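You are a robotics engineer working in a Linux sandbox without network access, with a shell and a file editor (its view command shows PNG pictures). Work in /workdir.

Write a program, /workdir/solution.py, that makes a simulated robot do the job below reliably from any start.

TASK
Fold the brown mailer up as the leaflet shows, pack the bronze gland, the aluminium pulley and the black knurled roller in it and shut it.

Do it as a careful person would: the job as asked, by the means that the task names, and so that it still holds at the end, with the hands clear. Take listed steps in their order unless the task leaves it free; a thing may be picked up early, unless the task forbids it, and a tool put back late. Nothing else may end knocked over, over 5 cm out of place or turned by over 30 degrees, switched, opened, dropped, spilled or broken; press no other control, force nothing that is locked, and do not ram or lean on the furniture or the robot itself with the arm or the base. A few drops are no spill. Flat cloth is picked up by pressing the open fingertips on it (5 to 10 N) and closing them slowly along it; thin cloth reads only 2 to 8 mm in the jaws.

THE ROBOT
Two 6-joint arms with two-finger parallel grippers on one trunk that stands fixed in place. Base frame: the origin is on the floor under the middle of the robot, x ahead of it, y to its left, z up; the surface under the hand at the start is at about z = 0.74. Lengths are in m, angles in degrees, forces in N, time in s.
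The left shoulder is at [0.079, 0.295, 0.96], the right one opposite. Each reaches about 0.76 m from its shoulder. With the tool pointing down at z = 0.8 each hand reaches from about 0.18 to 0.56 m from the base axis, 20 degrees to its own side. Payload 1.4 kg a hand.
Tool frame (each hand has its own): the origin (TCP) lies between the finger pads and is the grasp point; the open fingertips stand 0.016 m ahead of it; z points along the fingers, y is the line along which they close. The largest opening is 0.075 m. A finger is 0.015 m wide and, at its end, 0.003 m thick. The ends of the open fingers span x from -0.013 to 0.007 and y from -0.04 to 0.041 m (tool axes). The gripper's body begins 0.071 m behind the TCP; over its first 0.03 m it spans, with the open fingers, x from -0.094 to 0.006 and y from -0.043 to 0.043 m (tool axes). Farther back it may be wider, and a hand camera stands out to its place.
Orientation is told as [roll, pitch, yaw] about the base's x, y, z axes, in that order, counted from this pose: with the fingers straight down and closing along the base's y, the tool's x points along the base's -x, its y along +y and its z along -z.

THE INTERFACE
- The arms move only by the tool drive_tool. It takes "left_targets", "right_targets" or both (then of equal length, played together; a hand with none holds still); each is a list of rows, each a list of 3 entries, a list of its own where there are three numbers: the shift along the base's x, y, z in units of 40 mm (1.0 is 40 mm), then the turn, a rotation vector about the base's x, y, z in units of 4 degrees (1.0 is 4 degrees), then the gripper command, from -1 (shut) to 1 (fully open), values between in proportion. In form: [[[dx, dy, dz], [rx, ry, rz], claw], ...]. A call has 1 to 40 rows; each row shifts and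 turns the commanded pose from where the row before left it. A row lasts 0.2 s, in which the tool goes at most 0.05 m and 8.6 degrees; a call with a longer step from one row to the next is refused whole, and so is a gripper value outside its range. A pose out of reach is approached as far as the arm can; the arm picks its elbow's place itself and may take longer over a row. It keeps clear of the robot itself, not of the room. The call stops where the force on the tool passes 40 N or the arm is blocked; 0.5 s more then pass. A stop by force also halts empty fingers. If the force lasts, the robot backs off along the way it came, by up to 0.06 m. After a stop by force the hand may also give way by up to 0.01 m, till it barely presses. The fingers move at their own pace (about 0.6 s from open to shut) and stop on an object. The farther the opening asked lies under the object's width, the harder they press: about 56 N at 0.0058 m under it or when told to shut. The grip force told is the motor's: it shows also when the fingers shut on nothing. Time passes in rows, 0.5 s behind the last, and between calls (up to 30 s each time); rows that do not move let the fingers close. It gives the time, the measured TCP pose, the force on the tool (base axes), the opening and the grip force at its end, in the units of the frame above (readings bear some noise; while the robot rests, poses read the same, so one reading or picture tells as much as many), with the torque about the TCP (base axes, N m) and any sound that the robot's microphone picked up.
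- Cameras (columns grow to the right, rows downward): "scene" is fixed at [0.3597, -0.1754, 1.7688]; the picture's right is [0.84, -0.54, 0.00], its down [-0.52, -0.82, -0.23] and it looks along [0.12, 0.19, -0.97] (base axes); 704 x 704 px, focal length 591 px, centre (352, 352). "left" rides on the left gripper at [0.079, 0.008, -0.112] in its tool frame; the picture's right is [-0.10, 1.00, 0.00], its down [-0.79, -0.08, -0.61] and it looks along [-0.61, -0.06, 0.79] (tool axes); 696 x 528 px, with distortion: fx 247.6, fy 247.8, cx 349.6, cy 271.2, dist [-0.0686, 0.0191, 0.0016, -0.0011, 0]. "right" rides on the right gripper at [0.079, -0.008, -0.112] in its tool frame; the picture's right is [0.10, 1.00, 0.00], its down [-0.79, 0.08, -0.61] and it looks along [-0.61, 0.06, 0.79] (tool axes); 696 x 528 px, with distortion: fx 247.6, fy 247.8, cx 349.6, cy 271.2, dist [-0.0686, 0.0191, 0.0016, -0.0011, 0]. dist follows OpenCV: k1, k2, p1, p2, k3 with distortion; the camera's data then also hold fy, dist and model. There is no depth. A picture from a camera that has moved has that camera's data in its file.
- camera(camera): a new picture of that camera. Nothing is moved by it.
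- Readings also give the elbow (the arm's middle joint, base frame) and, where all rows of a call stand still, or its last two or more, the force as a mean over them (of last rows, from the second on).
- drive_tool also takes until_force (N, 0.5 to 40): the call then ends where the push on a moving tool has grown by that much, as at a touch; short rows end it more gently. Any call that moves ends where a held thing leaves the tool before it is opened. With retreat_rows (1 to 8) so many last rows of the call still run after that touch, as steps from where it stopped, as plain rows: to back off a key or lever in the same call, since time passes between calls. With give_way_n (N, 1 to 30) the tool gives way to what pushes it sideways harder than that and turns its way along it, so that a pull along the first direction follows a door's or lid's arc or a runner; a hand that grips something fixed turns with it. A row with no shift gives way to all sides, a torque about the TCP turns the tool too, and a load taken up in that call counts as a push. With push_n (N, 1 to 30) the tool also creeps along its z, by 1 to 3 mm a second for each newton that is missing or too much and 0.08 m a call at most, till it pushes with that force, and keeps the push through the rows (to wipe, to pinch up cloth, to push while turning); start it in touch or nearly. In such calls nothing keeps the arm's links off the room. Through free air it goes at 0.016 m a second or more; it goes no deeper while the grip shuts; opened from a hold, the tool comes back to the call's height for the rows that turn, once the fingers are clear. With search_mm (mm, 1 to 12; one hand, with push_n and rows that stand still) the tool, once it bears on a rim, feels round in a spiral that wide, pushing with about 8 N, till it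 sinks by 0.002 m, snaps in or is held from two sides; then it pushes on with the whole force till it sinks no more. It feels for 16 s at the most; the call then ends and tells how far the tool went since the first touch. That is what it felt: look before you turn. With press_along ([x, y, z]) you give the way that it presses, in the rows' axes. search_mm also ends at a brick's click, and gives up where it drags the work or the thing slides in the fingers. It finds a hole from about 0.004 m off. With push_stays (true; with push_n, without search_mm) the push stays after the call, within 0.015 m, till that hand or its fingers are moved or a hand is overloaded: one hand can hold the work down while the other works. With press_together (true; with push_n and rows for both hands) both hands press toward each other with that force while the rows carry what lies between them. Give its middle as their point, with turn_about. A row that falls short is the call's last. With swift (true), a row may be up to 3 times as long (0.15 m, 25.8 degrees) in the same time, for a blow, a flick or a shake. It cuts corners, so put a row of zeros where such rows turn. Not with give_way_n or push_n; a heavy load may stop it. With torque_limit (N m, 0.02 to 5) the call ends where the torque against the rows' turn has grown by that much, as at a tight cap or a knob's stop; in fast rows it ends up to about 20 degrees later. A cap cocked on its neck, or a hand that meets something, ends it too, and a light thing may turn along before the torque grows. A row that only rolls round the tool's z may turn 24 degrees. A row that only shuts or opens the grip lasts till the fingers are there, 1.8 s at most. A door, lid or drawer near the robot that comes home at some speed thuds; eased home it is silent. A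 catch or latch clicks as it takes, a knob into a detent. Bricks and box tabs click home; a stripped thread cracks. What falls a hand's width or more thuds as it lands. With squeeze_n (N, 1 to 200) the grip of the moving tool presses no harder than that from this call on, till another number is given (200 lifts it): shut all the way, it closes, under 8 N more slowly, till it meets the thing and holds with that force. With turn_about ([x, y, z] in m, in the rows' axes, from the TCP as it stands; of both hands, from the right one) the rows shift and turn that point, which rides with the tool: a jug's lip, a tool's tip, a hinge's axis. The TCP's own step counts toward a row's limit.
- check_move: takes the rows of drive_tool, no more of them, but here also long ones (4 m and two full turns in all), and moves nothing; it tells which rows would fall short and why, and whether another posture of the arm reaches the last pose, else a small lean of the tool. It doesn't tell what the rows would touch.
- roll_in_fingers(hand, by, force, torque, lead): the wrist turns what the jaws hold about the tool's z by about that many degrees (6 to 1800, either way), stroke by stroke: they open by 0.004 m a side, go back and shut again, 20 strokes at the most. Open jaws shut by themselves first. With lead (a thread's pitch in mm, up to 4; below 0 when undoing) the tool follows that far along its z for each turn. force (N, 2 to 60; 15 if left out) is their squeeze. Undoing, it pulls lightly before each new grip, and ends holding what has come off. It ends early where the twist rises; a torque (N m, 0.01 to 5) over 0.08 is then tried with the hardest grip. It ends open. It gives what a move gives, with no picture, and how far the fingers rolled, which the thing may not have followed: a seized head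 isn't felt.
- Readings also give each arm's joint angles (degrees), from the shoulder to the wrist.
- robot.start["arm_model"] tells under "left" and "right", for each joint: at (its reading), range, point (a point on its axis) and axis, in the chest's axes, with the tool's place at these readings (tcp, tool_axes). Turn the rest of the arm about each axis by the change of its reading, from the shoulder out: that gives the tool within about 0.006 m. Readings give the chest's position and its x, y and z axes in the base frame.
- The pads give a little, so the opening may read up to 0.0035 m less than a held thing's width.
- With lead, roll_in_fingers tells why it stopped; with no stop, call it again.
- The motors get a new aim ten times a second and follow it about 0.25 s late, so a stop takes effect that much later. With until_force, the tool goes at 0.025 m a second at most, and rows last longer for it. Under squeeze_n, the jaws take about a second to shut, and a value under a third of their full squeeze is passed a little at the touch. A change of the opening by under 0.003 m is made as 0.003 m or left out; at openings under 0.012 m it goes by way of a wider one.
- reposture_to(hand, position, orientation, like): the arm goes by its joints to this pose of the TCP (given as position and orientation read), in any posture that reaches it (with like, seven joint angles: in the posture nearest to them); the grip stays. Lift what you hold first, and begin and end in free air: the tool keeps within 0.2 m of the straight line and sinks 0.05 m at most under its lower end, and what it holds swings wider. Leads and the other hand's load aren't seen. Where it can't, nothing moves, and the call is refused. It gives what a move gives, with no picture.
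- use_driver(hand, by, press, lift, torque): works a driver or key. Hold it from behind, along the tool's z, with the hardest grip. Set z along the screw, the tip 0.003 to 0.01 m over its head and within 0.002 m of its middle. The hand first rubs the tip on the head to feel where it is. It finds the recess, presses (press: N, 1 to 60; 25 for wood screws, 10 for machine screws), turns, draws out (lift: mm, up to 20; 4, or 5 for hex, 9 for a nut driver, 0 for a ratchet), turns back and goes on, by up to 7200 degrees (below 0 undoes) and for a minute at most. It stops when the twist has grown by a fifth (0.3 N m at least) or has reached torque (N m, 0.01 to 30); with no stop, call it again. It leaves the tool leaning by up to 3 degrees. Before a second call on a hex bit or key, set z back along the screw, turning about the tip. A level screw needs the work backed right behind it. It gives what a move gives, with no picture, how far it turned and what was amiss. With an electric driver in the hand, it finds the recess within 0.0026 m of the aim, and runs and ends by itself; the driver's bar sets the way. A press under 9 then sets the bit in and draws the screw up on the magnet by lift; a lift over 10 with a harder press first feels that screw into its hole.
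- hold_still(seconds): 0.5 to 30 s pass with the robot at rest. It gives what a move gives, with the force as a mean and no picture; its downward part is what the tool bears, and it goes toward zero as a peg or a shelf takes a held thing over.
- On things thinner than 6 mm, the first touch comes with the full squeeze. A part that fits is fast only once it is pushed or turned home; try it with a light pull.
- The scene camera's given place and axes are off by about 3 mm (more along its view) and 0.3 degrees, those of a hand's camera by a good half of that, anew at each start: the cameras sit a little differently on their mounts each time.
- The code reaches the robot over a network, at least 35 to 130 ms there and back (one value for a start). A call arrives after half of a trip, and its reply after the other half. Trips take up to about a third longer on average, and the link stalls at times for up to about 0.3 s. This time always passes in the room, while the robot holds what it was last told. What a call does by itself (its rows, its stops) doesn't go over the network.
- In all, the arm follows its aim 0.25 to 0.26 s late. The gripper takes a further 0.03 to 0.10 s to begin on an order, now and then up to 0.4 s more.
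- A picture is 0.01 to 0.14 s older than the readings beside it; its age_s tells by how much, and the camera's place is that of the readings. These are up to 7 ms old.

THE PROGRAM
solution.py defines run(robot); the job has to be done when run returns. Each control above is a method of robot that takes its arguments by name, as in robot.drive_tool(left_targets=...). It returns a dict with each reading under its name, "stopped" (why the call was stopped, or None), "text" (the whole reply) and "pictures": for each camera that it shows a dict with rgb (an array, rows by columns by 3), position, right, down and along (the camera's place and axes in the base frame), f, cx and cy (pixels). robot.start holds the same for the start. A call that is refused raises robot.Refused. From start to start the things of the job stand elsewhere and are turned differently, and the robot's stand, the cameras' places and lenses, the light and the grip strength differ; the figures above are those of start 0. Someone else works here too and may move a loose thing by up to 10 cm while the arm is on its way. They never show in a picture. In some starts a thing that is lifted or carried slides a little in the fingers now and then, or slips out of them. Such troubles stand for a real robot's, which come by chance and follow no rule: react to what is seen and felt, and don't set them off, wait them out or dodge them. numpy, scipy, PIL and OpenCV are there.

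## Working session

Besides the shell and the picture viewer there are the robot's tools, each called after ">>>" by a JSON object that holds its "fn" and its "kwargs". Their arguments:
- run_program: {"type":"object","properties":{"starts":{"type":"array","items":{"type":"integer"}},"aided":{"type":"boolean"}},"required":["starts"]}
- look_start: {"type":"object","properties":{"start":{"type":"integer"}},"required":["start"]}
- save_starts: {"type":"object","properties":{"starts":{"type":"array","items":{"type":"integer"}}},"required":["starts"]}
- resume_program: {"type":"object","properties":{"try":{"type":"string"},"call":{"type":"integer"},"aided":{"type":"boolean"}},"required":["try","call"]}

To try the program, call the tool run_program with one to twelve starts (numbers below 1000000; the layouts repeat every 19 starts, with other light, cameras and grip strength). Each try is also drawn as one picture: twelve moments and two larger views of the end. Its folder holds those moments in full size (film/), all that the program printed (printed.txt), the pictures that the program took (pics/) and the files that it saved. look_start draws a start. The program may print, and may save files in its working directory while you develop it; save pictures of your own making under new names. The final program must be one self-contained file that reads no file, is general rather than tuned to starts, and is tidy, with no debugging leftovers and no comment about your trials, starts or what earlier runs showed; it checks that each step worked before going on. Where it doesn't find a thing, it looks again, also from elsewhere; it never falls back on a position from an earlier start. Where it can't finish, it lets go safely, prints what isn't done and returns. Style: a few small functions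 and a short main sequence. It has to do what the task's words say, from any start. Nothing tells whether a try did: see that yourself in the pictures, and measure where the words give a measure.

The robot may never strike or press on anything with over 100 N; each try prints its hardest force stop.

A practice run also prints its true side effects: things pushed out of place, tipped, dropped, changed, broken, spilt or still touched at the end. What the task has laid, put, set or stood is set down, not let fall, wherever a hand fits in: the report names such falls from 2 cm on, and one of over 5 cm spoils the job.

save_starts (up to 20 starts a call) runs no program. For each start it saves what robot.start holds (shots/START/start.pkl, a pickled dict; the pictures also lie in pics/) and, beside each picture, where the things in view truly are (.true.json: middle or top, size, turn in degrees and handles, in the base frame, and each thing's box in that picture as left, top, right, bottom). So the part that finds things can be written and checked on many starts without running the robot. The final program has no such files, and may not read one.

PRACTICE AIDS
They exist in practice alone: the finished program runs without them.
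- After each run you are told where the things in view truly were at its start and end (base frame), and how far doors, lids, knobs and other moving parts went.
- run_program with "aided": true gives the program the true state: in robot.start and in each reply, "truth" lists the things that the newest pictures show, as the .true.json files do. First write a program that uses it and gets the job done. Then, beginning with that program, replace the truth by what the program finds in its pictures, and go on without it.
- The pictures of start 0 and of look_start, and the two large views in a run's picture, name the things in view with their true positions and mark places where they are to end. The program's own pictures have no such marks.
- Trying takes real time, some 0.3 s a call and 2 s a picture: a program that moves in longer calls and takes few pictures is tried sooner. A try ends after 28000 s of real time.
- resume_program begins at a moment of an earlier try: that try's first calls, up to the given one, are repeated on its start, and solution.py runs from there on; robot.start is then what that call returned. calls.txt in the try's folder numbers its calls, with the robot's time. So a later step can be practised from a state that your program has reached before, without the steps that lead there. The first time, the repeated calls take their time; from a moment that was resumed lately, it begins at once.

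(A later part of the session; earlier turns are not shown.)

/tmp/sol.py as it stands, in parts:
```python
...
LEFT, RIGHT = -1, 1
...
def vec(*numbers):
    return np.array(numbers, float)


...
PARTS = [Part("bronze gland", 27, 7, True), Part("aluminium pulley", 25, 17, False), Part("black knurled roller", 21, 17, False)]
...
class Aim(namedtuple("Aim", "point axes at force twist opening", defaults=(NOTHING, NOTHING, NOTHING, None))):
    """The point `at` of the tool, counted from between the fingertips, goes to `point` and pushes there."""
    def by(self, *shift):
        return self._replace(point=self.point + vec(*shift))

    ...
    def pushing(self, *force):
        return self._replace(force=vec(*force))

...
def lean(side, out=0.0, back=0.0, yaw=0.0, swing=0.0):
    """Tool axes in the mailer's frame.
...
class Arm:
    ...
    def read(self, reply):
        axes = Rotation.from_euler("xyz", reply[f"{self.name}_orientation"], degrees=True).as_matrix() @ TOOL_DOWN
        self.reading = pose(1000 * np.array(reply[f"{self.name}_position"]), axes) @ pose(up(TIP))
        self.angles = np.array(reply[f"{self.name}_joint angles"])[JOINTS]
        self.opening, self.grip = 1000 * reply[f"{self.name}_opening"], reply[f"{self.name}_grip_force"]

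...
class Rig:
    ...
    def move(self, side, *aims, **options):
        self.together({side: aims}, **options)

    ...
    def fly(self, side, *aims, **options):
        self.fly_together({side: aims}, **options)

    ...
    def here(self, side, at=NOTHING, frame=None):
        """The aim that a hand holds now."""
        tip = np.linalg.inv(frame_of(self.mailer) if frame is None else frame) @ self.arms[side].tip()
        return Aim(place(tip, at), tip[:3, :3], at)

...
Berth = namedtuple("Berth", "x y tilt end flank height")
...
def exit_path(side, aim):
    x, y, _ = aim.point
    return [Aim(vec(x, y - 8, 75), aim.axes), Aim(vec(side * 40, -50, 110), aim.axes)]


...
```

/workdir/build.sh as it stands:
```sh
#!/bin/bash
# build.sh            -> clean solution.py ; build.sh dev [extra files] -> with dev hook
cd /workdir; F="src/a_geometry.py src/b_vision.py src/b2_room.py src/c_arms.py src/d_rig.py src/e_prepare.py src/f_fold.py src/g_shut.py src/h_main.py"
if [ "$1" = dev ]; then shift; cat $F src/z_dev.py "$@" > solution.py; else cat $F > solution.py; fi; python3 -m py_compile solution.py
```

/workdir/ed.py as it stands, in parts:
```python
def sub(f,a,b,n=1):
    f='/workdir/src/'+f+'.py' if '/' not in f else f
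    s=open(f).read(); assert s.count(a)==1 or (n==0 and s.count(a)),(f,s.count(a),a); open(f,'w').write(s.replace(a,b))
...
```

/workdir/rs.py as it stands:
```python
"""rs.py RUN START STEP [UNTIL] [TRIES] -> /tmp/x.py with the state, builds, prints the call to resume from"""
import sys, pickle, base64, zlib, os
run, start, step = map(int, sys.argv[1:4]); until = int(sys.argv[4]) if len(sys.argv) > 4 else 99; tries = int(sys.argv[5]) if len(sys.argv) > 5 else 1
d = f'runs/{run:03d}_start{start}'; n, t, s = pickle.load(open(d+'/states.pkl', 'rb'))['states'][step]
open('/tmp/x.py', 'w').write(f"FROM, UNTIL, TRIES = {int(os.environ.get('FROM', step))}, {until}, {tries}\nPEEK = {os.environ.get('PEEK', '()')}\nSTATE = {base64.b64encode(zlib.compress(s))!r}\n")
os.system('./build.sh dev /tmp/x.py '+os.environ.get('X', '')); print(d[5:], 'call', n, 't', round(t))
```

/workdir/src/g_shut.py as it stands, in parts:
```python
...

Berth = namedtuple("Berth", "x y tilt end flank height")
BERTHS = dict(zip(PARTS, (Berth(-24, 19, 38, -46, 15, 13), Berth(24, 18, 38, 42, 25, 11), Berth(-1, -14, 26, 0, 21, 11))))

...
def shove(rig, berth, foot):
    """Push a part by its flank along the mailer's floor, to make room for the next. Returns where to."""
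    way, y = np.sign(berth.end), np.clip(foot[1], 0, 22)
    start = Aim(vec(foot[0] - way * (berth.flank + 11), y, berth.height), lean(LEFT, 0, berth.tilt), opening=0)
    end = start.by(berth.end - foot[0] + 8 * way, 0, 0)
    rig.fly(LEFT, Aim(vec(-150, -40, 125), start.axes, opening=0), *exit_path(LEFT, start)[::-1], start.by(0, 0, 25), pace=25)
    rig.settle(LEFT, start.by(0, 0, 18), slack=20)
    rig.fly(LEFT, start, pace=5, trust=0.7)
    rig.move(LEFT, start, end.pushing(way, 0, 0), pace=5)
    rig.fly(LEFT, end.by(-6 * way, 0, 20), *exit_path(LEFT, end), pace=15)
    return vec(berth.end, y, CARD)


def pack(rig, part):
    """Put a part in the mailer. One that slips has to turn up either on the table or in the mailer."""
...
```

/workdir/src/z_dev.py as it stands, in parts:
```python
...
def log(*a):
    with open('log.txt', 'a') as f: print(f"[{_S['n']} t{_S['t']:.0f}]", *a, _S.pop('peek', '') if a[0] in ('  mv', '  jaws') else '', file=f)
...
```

View /workdir/v/a.png

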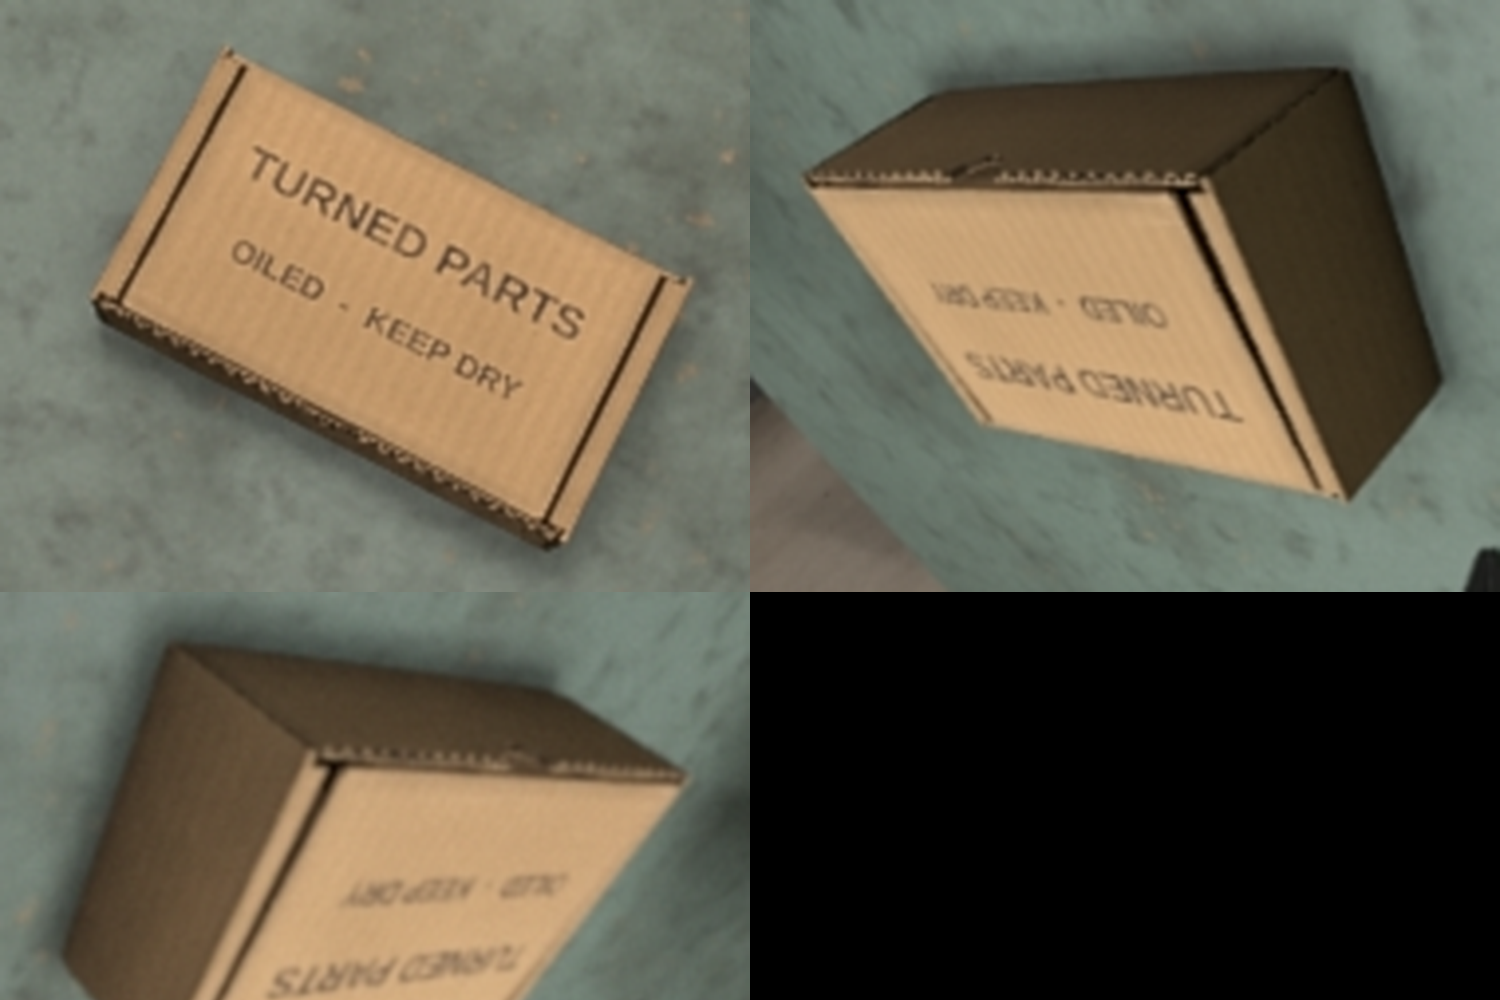

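View /workdir/runs/122_start340/film.png

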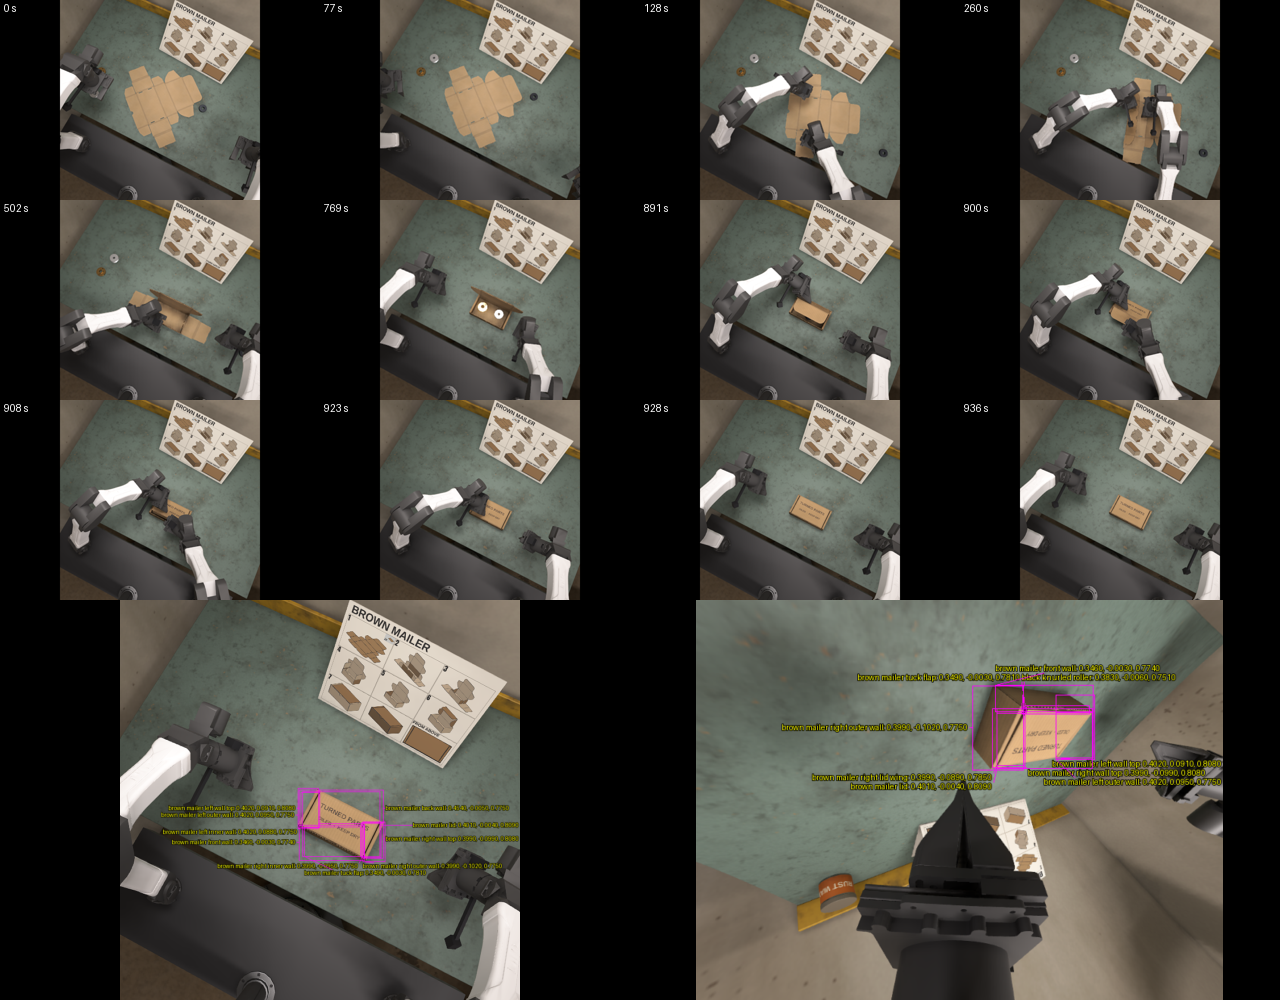

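```bash
cd /workdir && cat > /tmp/pos.py <<'E'
import sys,glob,re,numpy as np
for run in sys.argv[1:]:
  for d in sorted(glob.glob(f'/workdir/runs/{run}_start*')):
    try: L=open(d+'/log.txt').read().split('\n')
    except: continue
    m=None; pos={}; shoves=[]
    for l in L:
        if 'LOOK seen_inside' in l:
            a=re.findall(r'\[([^\]]*)\]',l); e=np.array(a[1].split(),float); er=np.array(a[2].split(),float) if len(a)>2 else 0*e; m=e-er
        if 'PARTS seen_inside' in l and m is not None:
            for n,p,e in re.findall(r'(bronz|alumi|black) \[([^\]]*)\] e\[([^\]]*)\]',l):
                t=np.array(p.split(),float)-np.array(e.split(),float)-m[:2]; y=np.radians(m[2])
                q=np.array([t[0]*np.cos(y)+t[1]*np.sin(y),-t[0]*np.sin(y)+t[1]*np.cos(y)])
                pos.setdefault(n,[]).append(q.round())
        if 'move<shove' in l: shoves.append(re.search(r'l (\[[^\]]*\]) e(\[[^\]]*\])',l).groups())
    last=[l for l in L if 'is_shut' in l]
    print(d[-12:],*[f"{n[:2]}({v[0][0]:.0f}->{v[-1][0]:.0f},{v[-1][1]:.0f})" for n,v in pos.items()], *[f"{a}e{b}" for a,b in shoves], re.findall(r'(?:Lid|lw|rw)=\S+',last[-1]) if last else '')
E
python3 /tmp/pos.py 117 121 | tr -s ' '; grep -n "Part(" src/*.py
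```

```text
117_start320 br(-26->-42,13) al(23->42,15) bl(2->2,-17) [-28. 10. 13.]e[10.4 7.6 4.3] [14. 12. 11.]e[ 0. 4.1 -0.5] ['Lid=91', 'lw=89', 'rw=89(91)']
117_start321 br(-23->-50,18) al(22->44,16) bl(2->2,-16) [-28. 17. 13.]e[-0.3 -0.3 -3.5] [14. 12. 11.]e[4.1 2.4 2.2] ['Lid=91', 'lw=91', 'rw=89']
117_start322 br(-23->-39,18) al(25->41,21) bl(-1->-1,-14) [-28. 19.9 13. ]e[11.7 8.6 4.7] [14. 17. 11.]e[ 1.5 3.1 -0.3] ['Lid=91', 'lw=90', 'rw=104']
117_start323 br(-25->-51,14) al(-337->41,22) bl(3->3,-18) [-28. 12. 13.]e[ 4.8 2.8 -3.2] [14. 19. 11.]e[2.9 1. 0.8] ['Lid=91', 'lw=90', 'rw=84(103)']
117_start324 br(-26->-40,13) al(23->36,17) bl(4->4,-16) [-28. 12. 13.]e[11.8 6.2 4.7] [14. 16. 11.]e[-2.5 3.2 -0.7] ['Lid=91', 'lw=89', 'rw=90']
117_start325 br(-29->-33,17) al(19->43,16) bl(4->4,-18) [-28. 12. 13.]e[9.6 7. 3.6] [14. 13.9 11. ]e[ 0.9 2.3 -1.1] ['Lid=91', 'lw=87(103)', 'rw=92(89)']
117_start326 br(-31->-42,13) al(21->37,19) bl(2->2,-16) [-28. 12.9 13. ]e[13.6 7.1 5.5] [14. 16. 11.]e[-0.7 2.9 1.3] ['Lid=91', 'lw=87(103)', 'rw=88(89)']
117_start327 br(-26->-44,16) al(21->35,17) bl(1->1,-15) [-28. 17. 13.]e[9. 6.6 5.3] [14. 13. 11.]e[-4.2 4.8 0. ] ['Lid=91', 'lw=90', 'rw=108(103)']
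117_start328 br(-25->-39,14) al(22->35,17) bl(4->4,-18) [-28. 13. 13.]e[13.3 7.9 5.4] [14. 16. 11.]e[-2.4 2.4 -0. ] ['Lid=91', 'lw=87(103)', 'rw=92']
117_start329 br(-27->-56,10) al(21->46,14) bl(2->2,-17) [-28. 9.2 13. ]e[-2.3 -1.3 -4.4] [14. 11.1 11. ]e[3.7 1.4 1.2] ['Lid=91', 'lw=89', 'rw=91']
117_start330 br(-31->-41,15) al(20->36,18) bl(1->1,-16) [-28. 12. 13.]e[11. 7.1 5.1] [14. 16. 11.]e[-0.6 3.9 -0.3] ['Lid=91(54)', 'lw=90', 'rw=93(89)']
117_start331 br(-25->-41,16) al(23->36,17) bl(1->1,-15) [-28. 14.9 13. ]e[11.2 7.5 4.3] [14. 13.1 11. ]e[-3. 2.4 -1.3] ['Lid=91', 'lw=89', 'rw=93']
121_start332 br(-27->-53,13) al(22->45,15) bl(2->2,-15) [-28. 10. 13.]e[-0.4 0.8 -3. ] [14. 12. 11.]e[5.1 3.3 3.9] ['Lid=91', 'lw=92', 'rw=95(93)']
121_start333 br(-24->-42,17) al(21->41,20) bl(3->3,-19) [-28. 17. 13.]e[9.4 7.9 4.5] [14. 17.9 11. ]e[ 1.5 1.9 -0.2] ['Lid=91', 'lw=92', 'rw=93']
121_start334 br(-26->-41,15) al(22->42,16) bl(3->3,-17) [-28. 13. 13.]e[11.2 6.9 3.5] [14. 12. 11.]e[ 0.1 2.1 -1.5] ['Lid=91', 'lw=91', 'rw=96']
121_start335 br(-26->-41,18) al(20->36,15) bl(-2->-2,-16) [-28. 18. 13.]e[12. 6.3 4.6] [14. 13.1 11. ]e[-1.5 2.1 -1.4] ['Lid=91', 'lw=96', 'rw=99']
121_start336 br(-25->-48,13) al(23->44,18) bl(3->3,-17) [-28. 12.9 13. ]e[ 6.2 2.6 -1.7] [14. 13.9 11. ]e[3.7 2.4 1.9] ['Lid=91', 'lw=99', 'rw=94']
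121_start337 br(-28->-52,11) al(18->41,13) bl(-1->-1,-14) [-28. 11. 13.]e[ 3.9 3.4 -2.2] [14. 10. 11.]e[3.3 3.7 2.5] ['Lid=91', 'lw=90', 'rw=98']
121_start338 br(-26->-52,15) al(23->45,18) bl(2->2,-19) [-28. 14.1 13. ]e[ 2.9 -0.1 -3.4] [14. 16.1 11. ]e[4.9 3.7 3.9] ['Lid=91', 'lw=99', 'rw=98(96)']
121_start339 br(-27->-42,12) al(20->43,14) bl(3->3,-19) [-28. 11. 13.]e[10.3 6.2 4.8] [14. 10. 11.]e[ 0.4 2.9 -0.5] ['Lid=91', 'lw=92', 'rw=95']
121_start340 br(-25->-54,13) al(24->45,15) bl(2->2,-17) [-28. 12. 13.]e[ 0.1 -0.4 -2.9] [14. 13. 11.]e[4.5 1.3 2.3] ['Lid=91(87)', 'lw=98', 'rw=95']
121_start341 br(-23->-40,16) al(23->39,20) bl(2->2,-17) [-28. 15.1 13. ]e[13.4 7.7 5. ] [14. 17.1 11. ]e[-0.6 3.7 1.2] ['Lid=91', 'lw=91', 'rw=96']
121_start342 br(-27->-42,13) al(23->39,18) bl(4->4,-19) [-28. 13.1 13. ]e[12.8 6.5 4.9] [14. 16. 11.]e[ 0.5 2.2 -0.6] ['Lid=91', 'lw=98', 'rw=96(98)']
121_start343 br(-30->-43,10) al(22->45,17) bl(5->5,-18) [-28. 8. 13.]e[10.4 6.4 4.4] [14. 14. 11.]e[2.2 1.9 0.8] ['Lid=91', 'lw=97(95)', 'rw=93']
src/b2_room.py:6:PARTS = [Part("bronze gland", 27, 7, True), Part("aluminium pulley", 25, 17, False), Part("black knurled roller", 21, 17, False)]
```

```bash
cd /workdir && cp -r src src_bak_c18a && cat ed.py && python3 - <<'E'
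from ed import *
sub('g_shut','''Berth = namedtuple("Berth", "x y tilt end flank height")
BERTHS = dict(zip(PARTS, (Berth(-24, 19, 38, -46, 15, 13), Berth(24, 18, 38, 42, 25, 11), Berth(-1, -14, 26, 0, 21, 11))))''',
'''Berth = namedtuple("Berth", "x y tilt end lead flank height", defaults=(0, 0, 0, 0))
BERTHS = dict(zip(PARTS, (Berth(-24, 19, 38, -46, 26, 24, 13), Berth(24, 18, 38, 42, 36, 28, 11), Berth(-1, -14, 26))))''')
sub('g_shut','''    start = Aim(vec(foot[0] - way * (berth.flank + 11), y, berth.height), lean(LEFT, 0, berth.tilt), opening=0)
    end = start.by(berth.end - foot[0] + 8 * way, 0, 0)
''','''    start, end = (Aim(vec(x, y, berth.height), lean(LEFT, 0, berth.tilt), opening=0)
                  for x in (foot[0] - way * berth.lead, berth.end - way * berth.flank))
''')
sub('g_shut','''    rig.move(LEFT, start, end.pushing(way, 0, 0), pace=5)
    rig.fly(LEFT, end.by(-6 * way, 0, 20), *exit_path(LEFT, end), pace=15)
''','''    rig.move(LEFT, start, end.pushing(way, 0, 0), pace=5)
    lag = way * (end.point[0] - rig.here(LEFT).point[0])
    if lag > 4:
        rig.move(LEFT, end.by(way * min(lag - 2, 6), 0, 0).pushing(way, 0, 0), pace=5)
    rig.fly(LEFT, end.by(-6 * way, 0, 20), *exit_path(LEFT, end), pace=15)
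''')
E
python3 rs.py 121 340 15 20 3
```

```text
def sub(f,a,b,n=1):
    f='/workdir/src/'+f+'.py' if '/' not in f else f
    s=open(f).read(); assert s.count(a)==1 or (n==0 and s.count(a)),(f,s.count(a),a); open(f,'w').write(s.replace(a,b))
def between(f, a, b, new):
    f='/workdir/src/'+f+'.py'; s=open(f).read(); i=s.index(a); j=s.index(b,i) if b else len(s); open(f,'w').write(s[:i]+new+s[j:])
121_start340 call 441 t 627
```

>>> {"fn": "resume_program", "kwargs": {"try": "121_start340", "call": 441, "aided": true}}

```text
start 340: the program ran to its end; ended at 912 s after 200 calls; force stops 0; side effects: none; picture: runs/123_start340/film.png
truly, at the start (base frame, m): brown mailer middle [0.396, 0.111, 0.741], turned -131.0 degrees; bronze gland middle [0.441, 0.463, 0.748], turned 0.0 degrees; brown mailer inside top [0.399, 0.109, 0.743], turned -131.0 degrees; aluminium pulley middle [0.311, 0.43, 0.748], turned -69.0 degrees; black knurled roller middle [0.507, -0.155, 0.748], turned -138.0 degrees; brown mailer left front ear middle [0.409, 0.257, 0.741], turned to -0.0 degrees (shut 90.0, open 0.0); brown mailer front wall middle [0.331, 0.168, 0.741], turned to 0.0 degrees (shut 90.0, open 0.0); brown mailer left outer wall middle [0.482, 0.211, 0.741], turned to -0.0 degrees (shut 90.0, open 0.0); brown mailer left wall top middle [0.506, 0.238, 0.741], turned to 0.0 degrees (shut 90.0, open 0.0); brown mailer right front ear middle [0.254, 0.078, 0.741], turned to -0.0 degrees (shut 90.0, open 0.0); brown mailer left inner wall middle [0.53, 0.265, 0.741], turned to 0.0 degrees (shut 90.0, open 0.0); brown mailer right lid wing middle [0.454, -0.086, 0.741], turned to 0.0 degrees (shut 90.0, open 0.0); brown mailer right inner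 wall middle [0.263, -0.043, 0.741], turned to 0.0 degrees (shut 90.0, open 0.0); brown mailer right back ear middle [0.383, -0.035, 0.741], turned to 0.0 degrees (shut 90.0, open 0.0); brown mailer right wall top middle [0.286, -0.016, 0.741], turned to 0.0 degrees (shut 90.0, open 0.0); brown mailer right outer wall middle [0.31, 0.012, 0.741], turned to -0.0 degrees (shut 90.0, open 0.0)
truly, at the end (base frame, m): brown mailer left wall top middle [0.401, 0.088, 0.808], turned to 89.5 degrees (shut 90.0, open 0.0); brown mailer right wall top middle [0.397, -0.103, 0.808], turned to 89.2 degrees (shut 90.0, open 0.0); brown mailer left outer wall middle [0.401, 0.091, 0.775], turned to 89.6 degrees (shut 90.0, open 0.0); brown mailer right outer wall middle [0.397, -0.106, 0.775], turned to 89.6 degrees (shut 90.0, open 0.0); brown mailer left inner wall middle [0.401, 0.084, 0.775], turned to 89.8 degrees (shut 90.0, open 0.0); brown mailer left lid wing middle [0.402, 0.078, 0.781], turned to 93.7 degrees (shut 90.0, open 0.0); brown mailer right inner wall middle [0.398, -0.099, 0.775], turned to 90.2 degrees (shut 90.0, open 0.0); brown mailer right lid wing middle [0.399, -0.091, 0.781], turned to 97.6 degrees (shut 90.0, open 0.0); brown mailer lid middle [0.399, -0.008, 0.805], turned to 91.4 degrees (shut 90.0, open 0.0); brown mailer front wall middle [0.345, -0.007, 0.774], turned to 89.2 degrees (shut 90.0, open 0.0); brown mailer tuck flap middle [0.348, -0.007, 0.773], turned to 88.3 degrees (shut 90.0, open 0.0); brown mailer back wall middle [0.453, -0.009, 0.775], turned to 91.2 degrees (shut 90.0, open 0.0)
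truly, parts that move: brown mailer left front ear turns from 90 (shut) to 0 (open) degrees: -0 at the start, -11.8 to 164.7 on the way, 89.8 at the end; brown mailer front wall turns from 90 (shut) to 0 (open) degrees: 0 at the start, 0 to 140.7 on the way, 89.2 at the end; brown mailer left outer wall turns from 90 (shut) to 0 (open) degrees: -0 at the start, -0 to 90.5 on the way, 89.6 at the end; brown mailer left wall top turns from 90 (shut) to 0 (open) degrees: 0 at the start, 0 to 98.8 on the way, 89.5 at the end; brown mailer right front ear turns from 90 (shut) to 0 (open) degrees: -0 at the start, -11.8 to 164.7 on the way, 89.5 at the end; brown mailer left inner wall turns from 90 (shut) to 0 (open) degrees: 0 at the start, 0 to 110.7 on the way, 89.8 at the end; brown mailer right lid wing turns from 90 (shut) to 0 (open) degrees: 0 at the start, 0 to 172 on the way, 97.6 at the end; brown mailer right inner wall turns from 90 (shut) to 0 (open) degrees: 0 at the start, 0 to 110.9 on the way, 90.2 at the end
ALL DONE
t 912
```

```bash
cd /workdir && python3 /tmp/pos.py 123 | tr -s ' '; cat src/f_fold.py
```

```text
123_start340 br(-25->-36,17) al(24->42,16) bl(2->2,-16) [-22. 12. 13.]e[10.8 5.8 4.5] [-28. 12. 13.]e[11. 7. 4.5] [14. 13. 11.]e[ 1.4 0.8 -0.5] ['Lid=91', 'lw=92', 'rw=98']


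# ---------------------------------------------------------------- folding in general

ELASTIC_ANGLE = 9.5
KEPT_SHARE = 0.63
DWELL = 6.0


def fold_for(rest):
    """How far a crease has to be folded to stay at an angle once it has sprung back."""
    return ELASTIC_ANGLE + rest / KEPT_SHARE


def rest_after(fold):
    return KEPT_SHARE * (fold - ELASTIC_ANGLE)


def stages(start, end, step):
    return np.linspace(start, end, 2 + int(abs(end - start) / step))[1:]


def sweep(rig, side, arc, angles, force, most):
    """Push a finger along an arc of aims, and learn the load from how far it lags."""
    drift = np.zeros(3)
    for number, angle in enumerate([*angles] + [angles[-1]] * 3):
        aim, ahead = arc(angle), unit(arc(angle + 1).point - arc(angle - 1).point)
        drift -= ahead * (drift @ ahead)
        rig.move(side, aim.by(*drift).pushing(*(force * ahead)), pace=12)
        lag = aim.point - rig.here(side, aim.at).point
        if number + 1 >= len(angles) and (lag @ ahead < 2.5 or force == most):
            return
        force = np.clip(force + 0.2 * lag @ ahead, 0, most)
        drift += np.clip(0.6 * (lag - ahead * (lag @ ahead)), -4, 4)


def press_over(rig, side, arc, crease, target):
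    """Press the front or back wall on from 135 degrees, which bends its ears back. Returns the angle reached."""
    outward, force, angle = -PANELS[crease].hinge[1] / -54, 5.0, 135.0
    while angle < target - 1 and force < 29:
        rig.move(side, arc(angle + 3).pushing(0, -0.25 * outward * force, -force))
        _, y, z = rig.here(side).point
        angle = 183 - np.degrees(np.arctan2(z - CARD / 2, 54 - outward * y))
        force += np.clip(0.5 * (target - angle), 1.5, 5)
    rig.move(side, arc(angle).pushing(0, -0.17 * outward * force, -0.7 * force))
    return min(angle, 165)


def hold_down(rig, side, aim, force, approach=110):
    rig.fly(side, aim.by(0, 0, 2).back(approach).opened(0), aim.by(0, 0, 4), pace=25)
    rig.move(side, aim.pushing(0, 0, -force), pace=12)


def back_away(rig, side, distance):
    here = rig.here(side)
    rig.fly(side, here, here.back(distance), pace=18)


PINCH_SLANTS = (-3.5, -5.5, -2.5, -4.5)


def pinch_up(rig, side, spot, outward, slant, least, angles):
    """With one fingertip pressed on a spot, pinch the edge of the next panel and roll the hand to lift it.

    The slant shares the hand's weight between the tips. The jaws close to `least` at the most.
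    """
    def rolled(angle, opening):
        return Aim(vec(*spot, CARD), lean(side, 0, outward * angle, 90), (0, outward * side * (opening / 2 + 2), 0))

    opening = rig.jaws(side, FULL_OPENING)
    flat, force = rolled(-6, opening), (0, -4 * outward, -24)
    rig.fly(side, flat.by(0, 0, 50), flat.by(0, 0, 18))
    rig.settle(side, flat.by(0, 0, 10))
    rig.move(side, flat, flat.pushing(0, 0, -24), rolled(slant, opening).pushing(*force))
    opening = rig.jaws(side, least, 14.5)
    for angle in angles if rig.arms[side].grip > 4 else ():
        rig.move(side, rolled(angle, opening).pushing(*force)._replace(twist=vec(0.25 * outward, 0, 0)))
    return rig.here(side, flat.at)._replace(point=flat.point)


def end_pinch(rig, side, pinch, way_out):
    rig.together({side: [pinch.pushing(0, 0, -12).opened(FULL_OPENING)]}, 40, squeeze_n=UNLIMITED)
    rig.fly(side, pinch, pinch.by(*way_out), pace=20)


# ---------------------------------------------------------------- the front and back walls

def lift_flap(rig):
    """Bend the flap up a little, so that it can be gripped."""
    side = working_side(rig)
    for slant in PINCH_SLANTS:
        if rig.mailer["flap"] < 14:
            pinch = pinch_up(rig, side, (0, 218), 1, slant, 54, stages(0, 48, 7))
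            rig.wait(DWELL / 2)
            end_pinch(rig, side, pinch, (0, -30, 45))
            rig.look({"flap": 22})
    require(rig.mailer["flap"] >= 14, "the flap does not lift")


def raise_back(rig):
    """Swing the back wall up by the flap. The flap is bent back meanwhile, which keeps the lid's crease straight."""
    side = working_side(rig)

    def arc(angle, flap, load=0.0):
        force = turn("x", angle) @ (0, load, 2 * load)
        return Aim(on_panel("flap", (side * 15, 262, 0), flap, 0, angle), lean(side, 30, max(angle + flap, 33) - 90, 90),
                   force=force, twist=vec(-0.24 * load, 0, 0))

    seen = rig.look()
    if seen["back"] > 40:
        return
    grip = arc(seen["back"], seen["flap"] + seen["lid"])
    outside = grip.by(*(turn("x", seen["back"] + seen["flap"] + seen["lid"]) @ (side * 19, 34, 0)))
    rig.fly(side, outside.by(0, 0, 70).opened(20), outside.by(0, 0, 20))
    hold_down(rig, -side, Aim(vec(0, 15, CARD), lean(-side, 38, swing=85)), 16)
    rig.settle(side, outside)
    rig.move(side, grip)
    require(rig.jaws(side, 0, 40) > 1.0, "the fingers missed the flap")
    rig.move(side, *[arc(angle, max(32 - angle, 8), 1) for angle in stages(seen["back"], 104, 10)], pace=14)
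    rig.wait(DWELL / 2)
    rig.move(side, *[arc(angle, 20) for angle in stages(104, 52, 12)], pace=18)
    rig.jaws(side, 30)
    back_away(rig, side, 60)
    back_away(rig, -side, 160)
    rig.fly(side, Aim(vec(0, 160, 235), lean(side, 20, -10, 90)), Aim(vec(0, 50, 170), lean(side, 10, -20, 90)))
    require(rig.look({"back": 50, "lid": 0, "flap": 20}, drift=6)["back"] > 40, "the back wall does not stay raised")


def pinch_front(rig, side):
    """Lift the front wall's edge and keep it lifted. Returns the hand's aim."""
    for slant in PINCH_SLANTS:
        pinch = pinch_up(rig, side, (22 * side, -49.5), -1, slant, 58.5, (6, 12, 17, 22))
        if rig.look({"front": 18}, 10)["front"] > 12:
            return pinch
        end_pinch(rig, side, pinch, (0, 10, 45))
    raise Failed("the front wall does not lift")


def fold_front(rig):
    """Fold the front wall over so far that it will stay nearly upright."""
    holder = working_side(rig)
    pusher = -holder

    def arc(angle, radius=None):
        point = (55 * pusher, -54 - (radius or interp(angle, (20, 45, 130), (51, 52, 54))), interp(angle, (20, 50), (-9, -3)))
        axes = lean(pusher, interp(angle, (20, 60, 140), (58, 55, 25)), swing=interp(angle, (20, 90, 140), (95, 100, 115)))
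        return Aim(on_panel("front", point, angle), axes)

    angle = rig.look()["front"]
    wedge = Aim(vec(55 * pusher, -135, 10), arc(0).axes)
    rig.fly(pusher, wedge.by(0, -55, 60).opened(0), wedge.by(0, -50, 15))
    if angle < 16:
        pinch = pinch_front(rig, holder)
        rig.move(pusher, wedge, arc(17), arc(23), pace=15)
        end_pinch(rig, holder, pinch, (0, 25, 35))
        angle = 23
    else:
        rig.move(pusher, wedge.by(0, 0, 0.3 * angle), arc(angle - 8), pace=15)
    hold_down(rig, holder, Aim(vec(-15 * holder, 15, CARD), lean(holder, 0, -22, 90)), 20, 35)
    target = fold_for(83)
    for _ in range(3):
        sweep(rig, pusher, arc, stages(angle, 138, 16), 5, 9)
        press_over(rig, pusher, arc, "front", target)
        rig.wait(DWELL)
        angle = 62
        rig.move(pusher, *map(arc, stages(138, angle, 20)), pace=25)
        rest = rig.look({"front": 83, **dict.fromkeys(ears("front"), -5)}, 15)["front"]
        require(rest > 50, "the finger slipped off the front wall")
        if rest > 76:
            break
        target = min(162, target + (83 - rest) / KEPT_SHARE)
    rig.fly(pusher, arc(angle, 90), Aim(vec(100 * pusher, -230, 130), lean(pusher, 30, swing=80)))
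    back_away(rig, holder, 110)
    require(rig.look({"front": rest}, 4)["front"] > 66, "the front wall does not stay up")


def ears(wall):
    return [f"{word} {wall} ear" for word in SIDES.values()]


def front_grip(side, angle, x=40, out=35):
    return Aim(on_panel("front", (side * x, -96, 0), angle), lean(side, out, 90 - max(angle, 72), 90))


def grip_front(rig, side, squeeze=30, **posture):
    angle = np.clip(rig.mailer["front"], 55, 98)
    grip = front_grip(side, angle, **posture)
    above = grip.by(0, -24 * np.cos(np.radians(angle)), 40)
    rig.fly(side, above.by(0, 0, 40).opened(36), above)
    rig.settle(side, grip)
    require(rig.jaws(side, 0, squeeze) > 1.0, "the fingers missed the front wall")


def let_go_upward(rig, side, opening, height=55):
    here = rig.here(side)
    rig.move(side, here, pace=25)
    rig.jaws(side, opening)
    rig.fly(side, here.by(0, 0, height), pace=20)


def carry(rig):
    """Take the mailer by its front wall and bring it to the station, with the lid away from the robot."""
    for _ in range(4):
        way = way_to(rig, {**STATION, "x": STATION["x"] - 26})
        if arrived(way, 10, 4):
            return
        side = working_side(rig)
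        grip_front(rig, side, 15, x=25, out=8)
        frames, here = frames_along(rig, way), rig.here(side)
        rig.move(side, *[here.carried(np.linalg.inv(frames[0]) @ frame) for frame in frames[1:]], pace=20)
        expect_at(rig, frames[-1])
        let_go_upward(rig, side, 36, 70)
        stand_by(rig)
        rig.look({"front": rig.mailer["front"]}, 6, drift=12)
    raise Failed("the mailer does not follow the hand")


def fold_back(rig):
    """Fold the back wall over so far that it will stay upright."""
    def arc(angle):
        point = (-55, 54 + interp(angle, (35, 60, 95, 125), (96, 110, 110, 56)), interp(angle, (95, 125), (-8, -3)))
        axes = lean(LEFT, interp(angle, (95, 130, 170), (62, 30, 20)), interp(angle, (75, 90), (-14, 0)), interp(angle, (95, 135), (0, 80)),
                    interp(angle, (45, 75, 90, 120, 170), (5, -4, -8, -25, -10)))
        return Aim(on_panel("back", point, angle), axes, opening=0)

    def beside(angle):
        return Aim(arc(angle).point + (-110, 0, 20), lean(LEFT, 62, swing=15), opening=0)

    start = min(rig.look()["back"], 90) - 8
    hold_down(rig, RIGHT, Aim(vec(185, 0, CARD), lean(RIGHT, 35)), 20)
    rig.move(LEFT, beside(start), *map(arc, [start, *stages(start, 100, 16), 110, 120, 130, 138]), pace=20)
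    target = press_over(rig, LEFT, arc, "back", fold_for(93))
    rig.wait(DWELL + 4)
    rig.fly(LEFT, arc(target), *map(arc, stages(target, 76, 10)), beside(76), pace=25)
    back_away(rig, RIGHT, 70)
    stand_by(rig)
    seen = rig.look({"back": 92, "front": 68, "flap": 20, **dict.fromkeys(ears("back"), -30)}, drift=5)
    require(seen["back"] > 80, "the back wall does not stay up")


def set_back_upright(rig, side, least, most):
    """Nudge the back wall toward just short of upright, till its angle is within bounds."""
    extra = 0.0
    for _ in range(5):
        angle = rig.mailer["back"]
        if least < angle < most:
            return
        way = np.sign(88 - angle)

        def arc(at, x=60):
            axes = lean(side, 62, swing=interp(at, (45, 100), (15, -5))) if way > 0 else lean(side, 30, 56)
            return Aim(on_panel("back", (side * x, 204, -5 * way), at), axes, opening=0)

        clear = angle - 12 * way
        rig.fly(side, arc(clear, 200), arc(clear))
        for _ in range(3):
            rig.move(side, arc(88 + way * (extra - 1.5)).pushing(0, -0.7 * way, 0), pace=8)
            rig.move(side, arc(88 - 14 * way), pace=15)
            angle = rig.look({"back": 88}, 5, sides=(-side,))["back"]
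            if way * (88 - angle) < 2.5:
                break
            extra += way * (88 - angle)
        rig.fly(side, arc(88 - 14 * way, 200))
        stand_by(rig, [side])
        extra = 0.0
    raise Failed("the back wall does not stay upright")


# ---------------------------------------------------------------- the ears

def hold_by_front(rig, side, angle):
    """Grip the front wall, stand it at an angle, draw the mailer to the station and press it down."""
    grip_front(rig, side)
    frames = frames_along(rig, way_to(rig, STATION))
    expect_at(rig, frames[-1])
    rig.move(side, front_grip(side, angle), front_grip(side, angle), front_grip(side, angle).pushing(0, 0, -14), pace=12)
    rig.look({"front": angle}, 4, drift=max(3, length(difference(frames[0], frames[-1])) / 2))


def fold_back_ear(rig, side, target):
    name, wall = f"{SIDES[side]} back ear", min(rig.mailer["back"], 90)

    def arc(angle):
        point = (side * interp(angle, (120, 170), (136, 132)), interp(angle, (0, 40, 90), (65, 67, 78)), -4)
        axes = lean(side, interp(angle, (120, 170), (60, 52)), swing=interp(angle, (0, 90, 140, 175), (0, 5, 30, 55)))
        return Aim(on_panel(name, point, angle, interp(angle, (30, 90, 140), (wall, min(wall, 89), 78))), axes)

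    way_in = ((220, 20, 100), (190, 116, 50), (113, 116, 16), (116, 88, 13))
    rig.fly(side, *[Aim(vec(side * x, y, z), arc(0).axes, opening=0) for x, y, z in way_in], pace=25, trust=0)
    sweep(rig, side, arc, stages(-45, target, 19), 2, 5)
    rig.wait(DWELL)
    rig.fly(side, *map(arc, stages(target, 75, 20)), arc(75).by(side * 50, -10, 60), pace=25)
    return rig.look({name: rest_after(target), "back": 82})[name]


def fold_front_ear(rig, side, target, opening=55):
    name, wall = f"{SIDES[side]} front ear", rig.mailer["front"]

    def arc(angle):
        axes = lean(side, 40, 0, 90, interp(angle, (0, 90), (15, 0)))
        return Aim(on_panel(name, (side * 133, -85, -4), angle, wall), axes, (0, -side * (opening / 2 + 1), 0), opening=opening)

    start = min(rig.mailer[name], 85) - 25
    rig.fly(side, arc(start).by(side * 40, 0, 100), arc(start).by(0, 0, 70), arc(start))
    sweep(rig, side, arc, stages(start, target, 22), 1.5, 5)
    rig.wait(DWELL)
    rig.fly(side, *map(arc, stages(target, 72, 20)), arc(72).by(0, 0, 70), pace=25)
    return rig.look({name: rest_after(target)})[name]


def fold_ears(rig, side):
    """Fold both ears of one side in, while the other hand holds the front wall. Ears drag on a wall that leans in."""
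    folds = {f"{SIDES[side]} back ear": fold_back_ear, f"{SIDES[side]} front ear": fold_front_ear}
    set_back_upright(rig, -side, 55, 95)
    hold_by_front(rig, -side, 84)
    for name, fold in folds.items():
        target = fold_for(98)
        for _ in range(3):
            if rig.mailer[name] < 87:
                target = min(176, target + max(0, 98 - fold(rig, side, target)) / KEPT_SHARE)
    let_go_upward(rig, -side, 30)
    stand_by(rig)
    seen = rig.look({"front": 84, **{name: rig.mailer[name] for name in folds}}, 5)
    require(min(seen[name] for name in folds) > 82, f"the {SIDES[side]} ears do not stay in")


# ---------------------------------------------------------------- the double side walls

def side_wall(side, outer, top, inner):
    return {f"{SIDES[side]} {name}": angle for name, angle in (("outer", outer), ("top", top), ("inner", inner))}


def straddle(side, x=94, z=22):
    """The fingers on both sides of a double wall, with the palm on its top."""
    axes, palm = lean(side, 0, 46), vec(6, 0, -75)
    return Aim(vec(side * x, 32, z) + axes @ palm, axes, palm)


def lift_side_wall(rig, side):
    """Tip the mailer so that a finger gets under the flat side wall, set it down again and raise the wall."""
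    def arc(angle):
        point = on_panel(f"{SIDES[side]} outer", (side * 216.3, -5, interp(angle, (20, 50), (-9, -3))), angle)
        return Aim(point, lean(side, interp(angle, (20, 50, 90), (58, 50, 25)), interp(angle, (20, 60, 90), (0, 20, 30))))

    if f"{SIDES[-side]} inner" in rig.locked:
        rig.fly(-side, straddle(-side).by(0, -20, 70).opened(40), straddle(-side).by(0, -10, 35))
        rig.settle(-side, straddle(-side, z=28))
        rig.move(-side, straddle(-side).pushing(0, 0, -7))
        require(rig.jaws(-side, 0, 25) > 5, "the fingers missed the double wall")
        grip, tipping = straddle(-side, 95, 23), pose(up(6)) @ about((-100 * side, 0, 0), turn("y", -6 * side))
    else:
        hold_by_front(rig, -side, 90)
        grip, tipping = front_grip(-side, 90), pose(up(10)) @ about((0, 54, 0), turn("x", -9) @ turn("y", -3 * side))
    wedge = Aim(vec(side * 255, -5, 12), arc(0).axes, opening=0)
    rig.together({-side: [grip, grip.carried(tipping)], side: [wedge.by(-side * 35, -15, 140), wedge.by(side * 7, 0, 58)]}, 20)
    rig.move(side, wedge, wedge.by(-side * 35, 0, 0), pace=15)
    rig.together({-side: [grip, grip.pushing(0, 0, -13)], side: [arc(17), arc(22)]})
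    require(rig.look(side_wall(side, 14, 7, 6), 6, drift=4)[f"{SIDES[side]} outer"] > 7, "the finger did not get under the side wall")
    rig.move(side, *map(arc, (35, 50, 65, 80, 90)), pace=15)
    require(rig.look(side_wall(side, 83, 8, 7), 8)[f"{SIDES[side]} outer"] > 70, "the side wall did not come up")


def roll_side_wall(rig, side):
    """With one finger behind the raised wall, roll its inner half over the ears and down. The hand keeps off the wing."""
    def rolling(x, z, out, push=(0, 0), opening=48):
        point = vec(side * x, interp(z, (30, 100), (24, 2)), z)
        axes = lean(side, out, interp(z, (30, 100), (46, 35)), swing=0.45 * out)
        return Aim(point, axes, (0, side * opening / 2, 0), vec(side * push[0], 0, push[1]), opening=opening)

    over = [rolling(85, 112, 25, (-2.5, 0)), rolling(70, 99, 25, (-2, -2)), rolling(66, 78, 25, (-1, -4))]
    down = [rolling(65, 68, 25, (0, -4.5)), rolling(56, 65, 25, (-2, -4)), rolling(54, 47, 15, (-2, -3)), rolling(53, 32, 8, (-2, -2))]
    rig.move(side, *[rolling(101, 116, 25, opening=opening) for opening in (10, 20, 30, 40, 48)])
    rig.move(side, *over, pace=8)
    for shift in (0, -7, 5):
        rig.move(side, *[aim.by(0, shift, 0) for aim in (over[-1], *down, down[-1])], pace=8)
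        if length((rig.here(side, down[-1].at).point - down[-1].point)[::2]) < 12:
            break
        rig.move(side, *down[::-1], over[-1].by(0, 0, 10), pace=8)
    else:
        raise Failed(f"the {SIDES[side]} wall does not roll in")
    for opening in (34, 21):
        rig.jaws(side, opening)
        rig.move(side, straddle(side, 99 - opening / 2, 28), pace=8)


def seat_side_wall(rig, side):
    """Squeeze the double wall, ease the grip and press on its top till the tabs click into the floor, then home."""
    for eased in (8.4, 9.4, 7.6, 9.0, 8.0):
        rig.jaws(side, 0, 30)
        rig.move(side, straddle(side, z=27), pace=8)
        rig.jaws(side, 14)
        rig.jaws(side, eased, 30)
        for force in (12, 20, 25):
            rig.move(side, straddle(side).pushing(0, 0, -force), pace=8)
            if rig.clicks >= 2:
                rig.move(side, straddle(side).pushing(0, 0, -8), pace=15)
                rig.jaws(side, 14)
                rig.move(side, straddle(side).pushing(0, 0, -19), pace=8)
                return
        rig.move(side, straddle(side, z=28), pace=15)
        rig.jaws(side, 20)


def leave_side_wall(rig, side):
    rig.move(side, straddle(side, z=27), pace=25)
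    rig.jaws(side, 50)
    rig.fly(side, straddle(side).by(0, -20, 78), pace=20)


def close_side(rig, side):
    """Raise one side wall, roll it in over the ears and lock it. A wall that was rolled before is only looked at."""
    word, first = SIDES[side], f"{SIDES[-side]} inner" not in rig.locked
    closed = {**side_wall(side, 90, 90, 90), f"{word} back ear": 90, f"{word} front ear": 90}
    if rig.mailer[f"{word} inner"] < 45:
        if first:
            set_back_upright(rig, side, 85, 90.7)
        lift_side_wall(rig, side)
        rig.mailer, rig.clicks = {**rig.mailer, **closed}, 0
        roll_side_wall(rig, side)
        seat_side_wall(rig, side)
        leave_side_wall(rig, side)
        if first:
            let_go_upward(rig, -side, 30)
        else:
            leave_side_wall(rig, -side)
    stand_by(rig)
    seen = rig.look({**side_wall(side, 90, 90, 90), "front": 90, "back": 90}, 5, drift=5)
    require(rig.clicks or abs(seen[f"{word} outer"] - 90) < 3, f"the {word} wall did not lock")
    rig.mailer = {**rig.mailer, **closed}
    rig.locked |= set(closed)
```

```bash
cd /workdir && python3 - <<'E'
from ed import *
sub('g_shut','min(lag - 2, 6)','min(lag - 2, 9)')
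E
echo "UNTIL, TRIES = 99, 3" > /tmp/x.py; ./build.sh dev /tmp/x.py; python3 -c "import ast;ast.parse(open('solution.py').read())"
```

```text
(no output)
```

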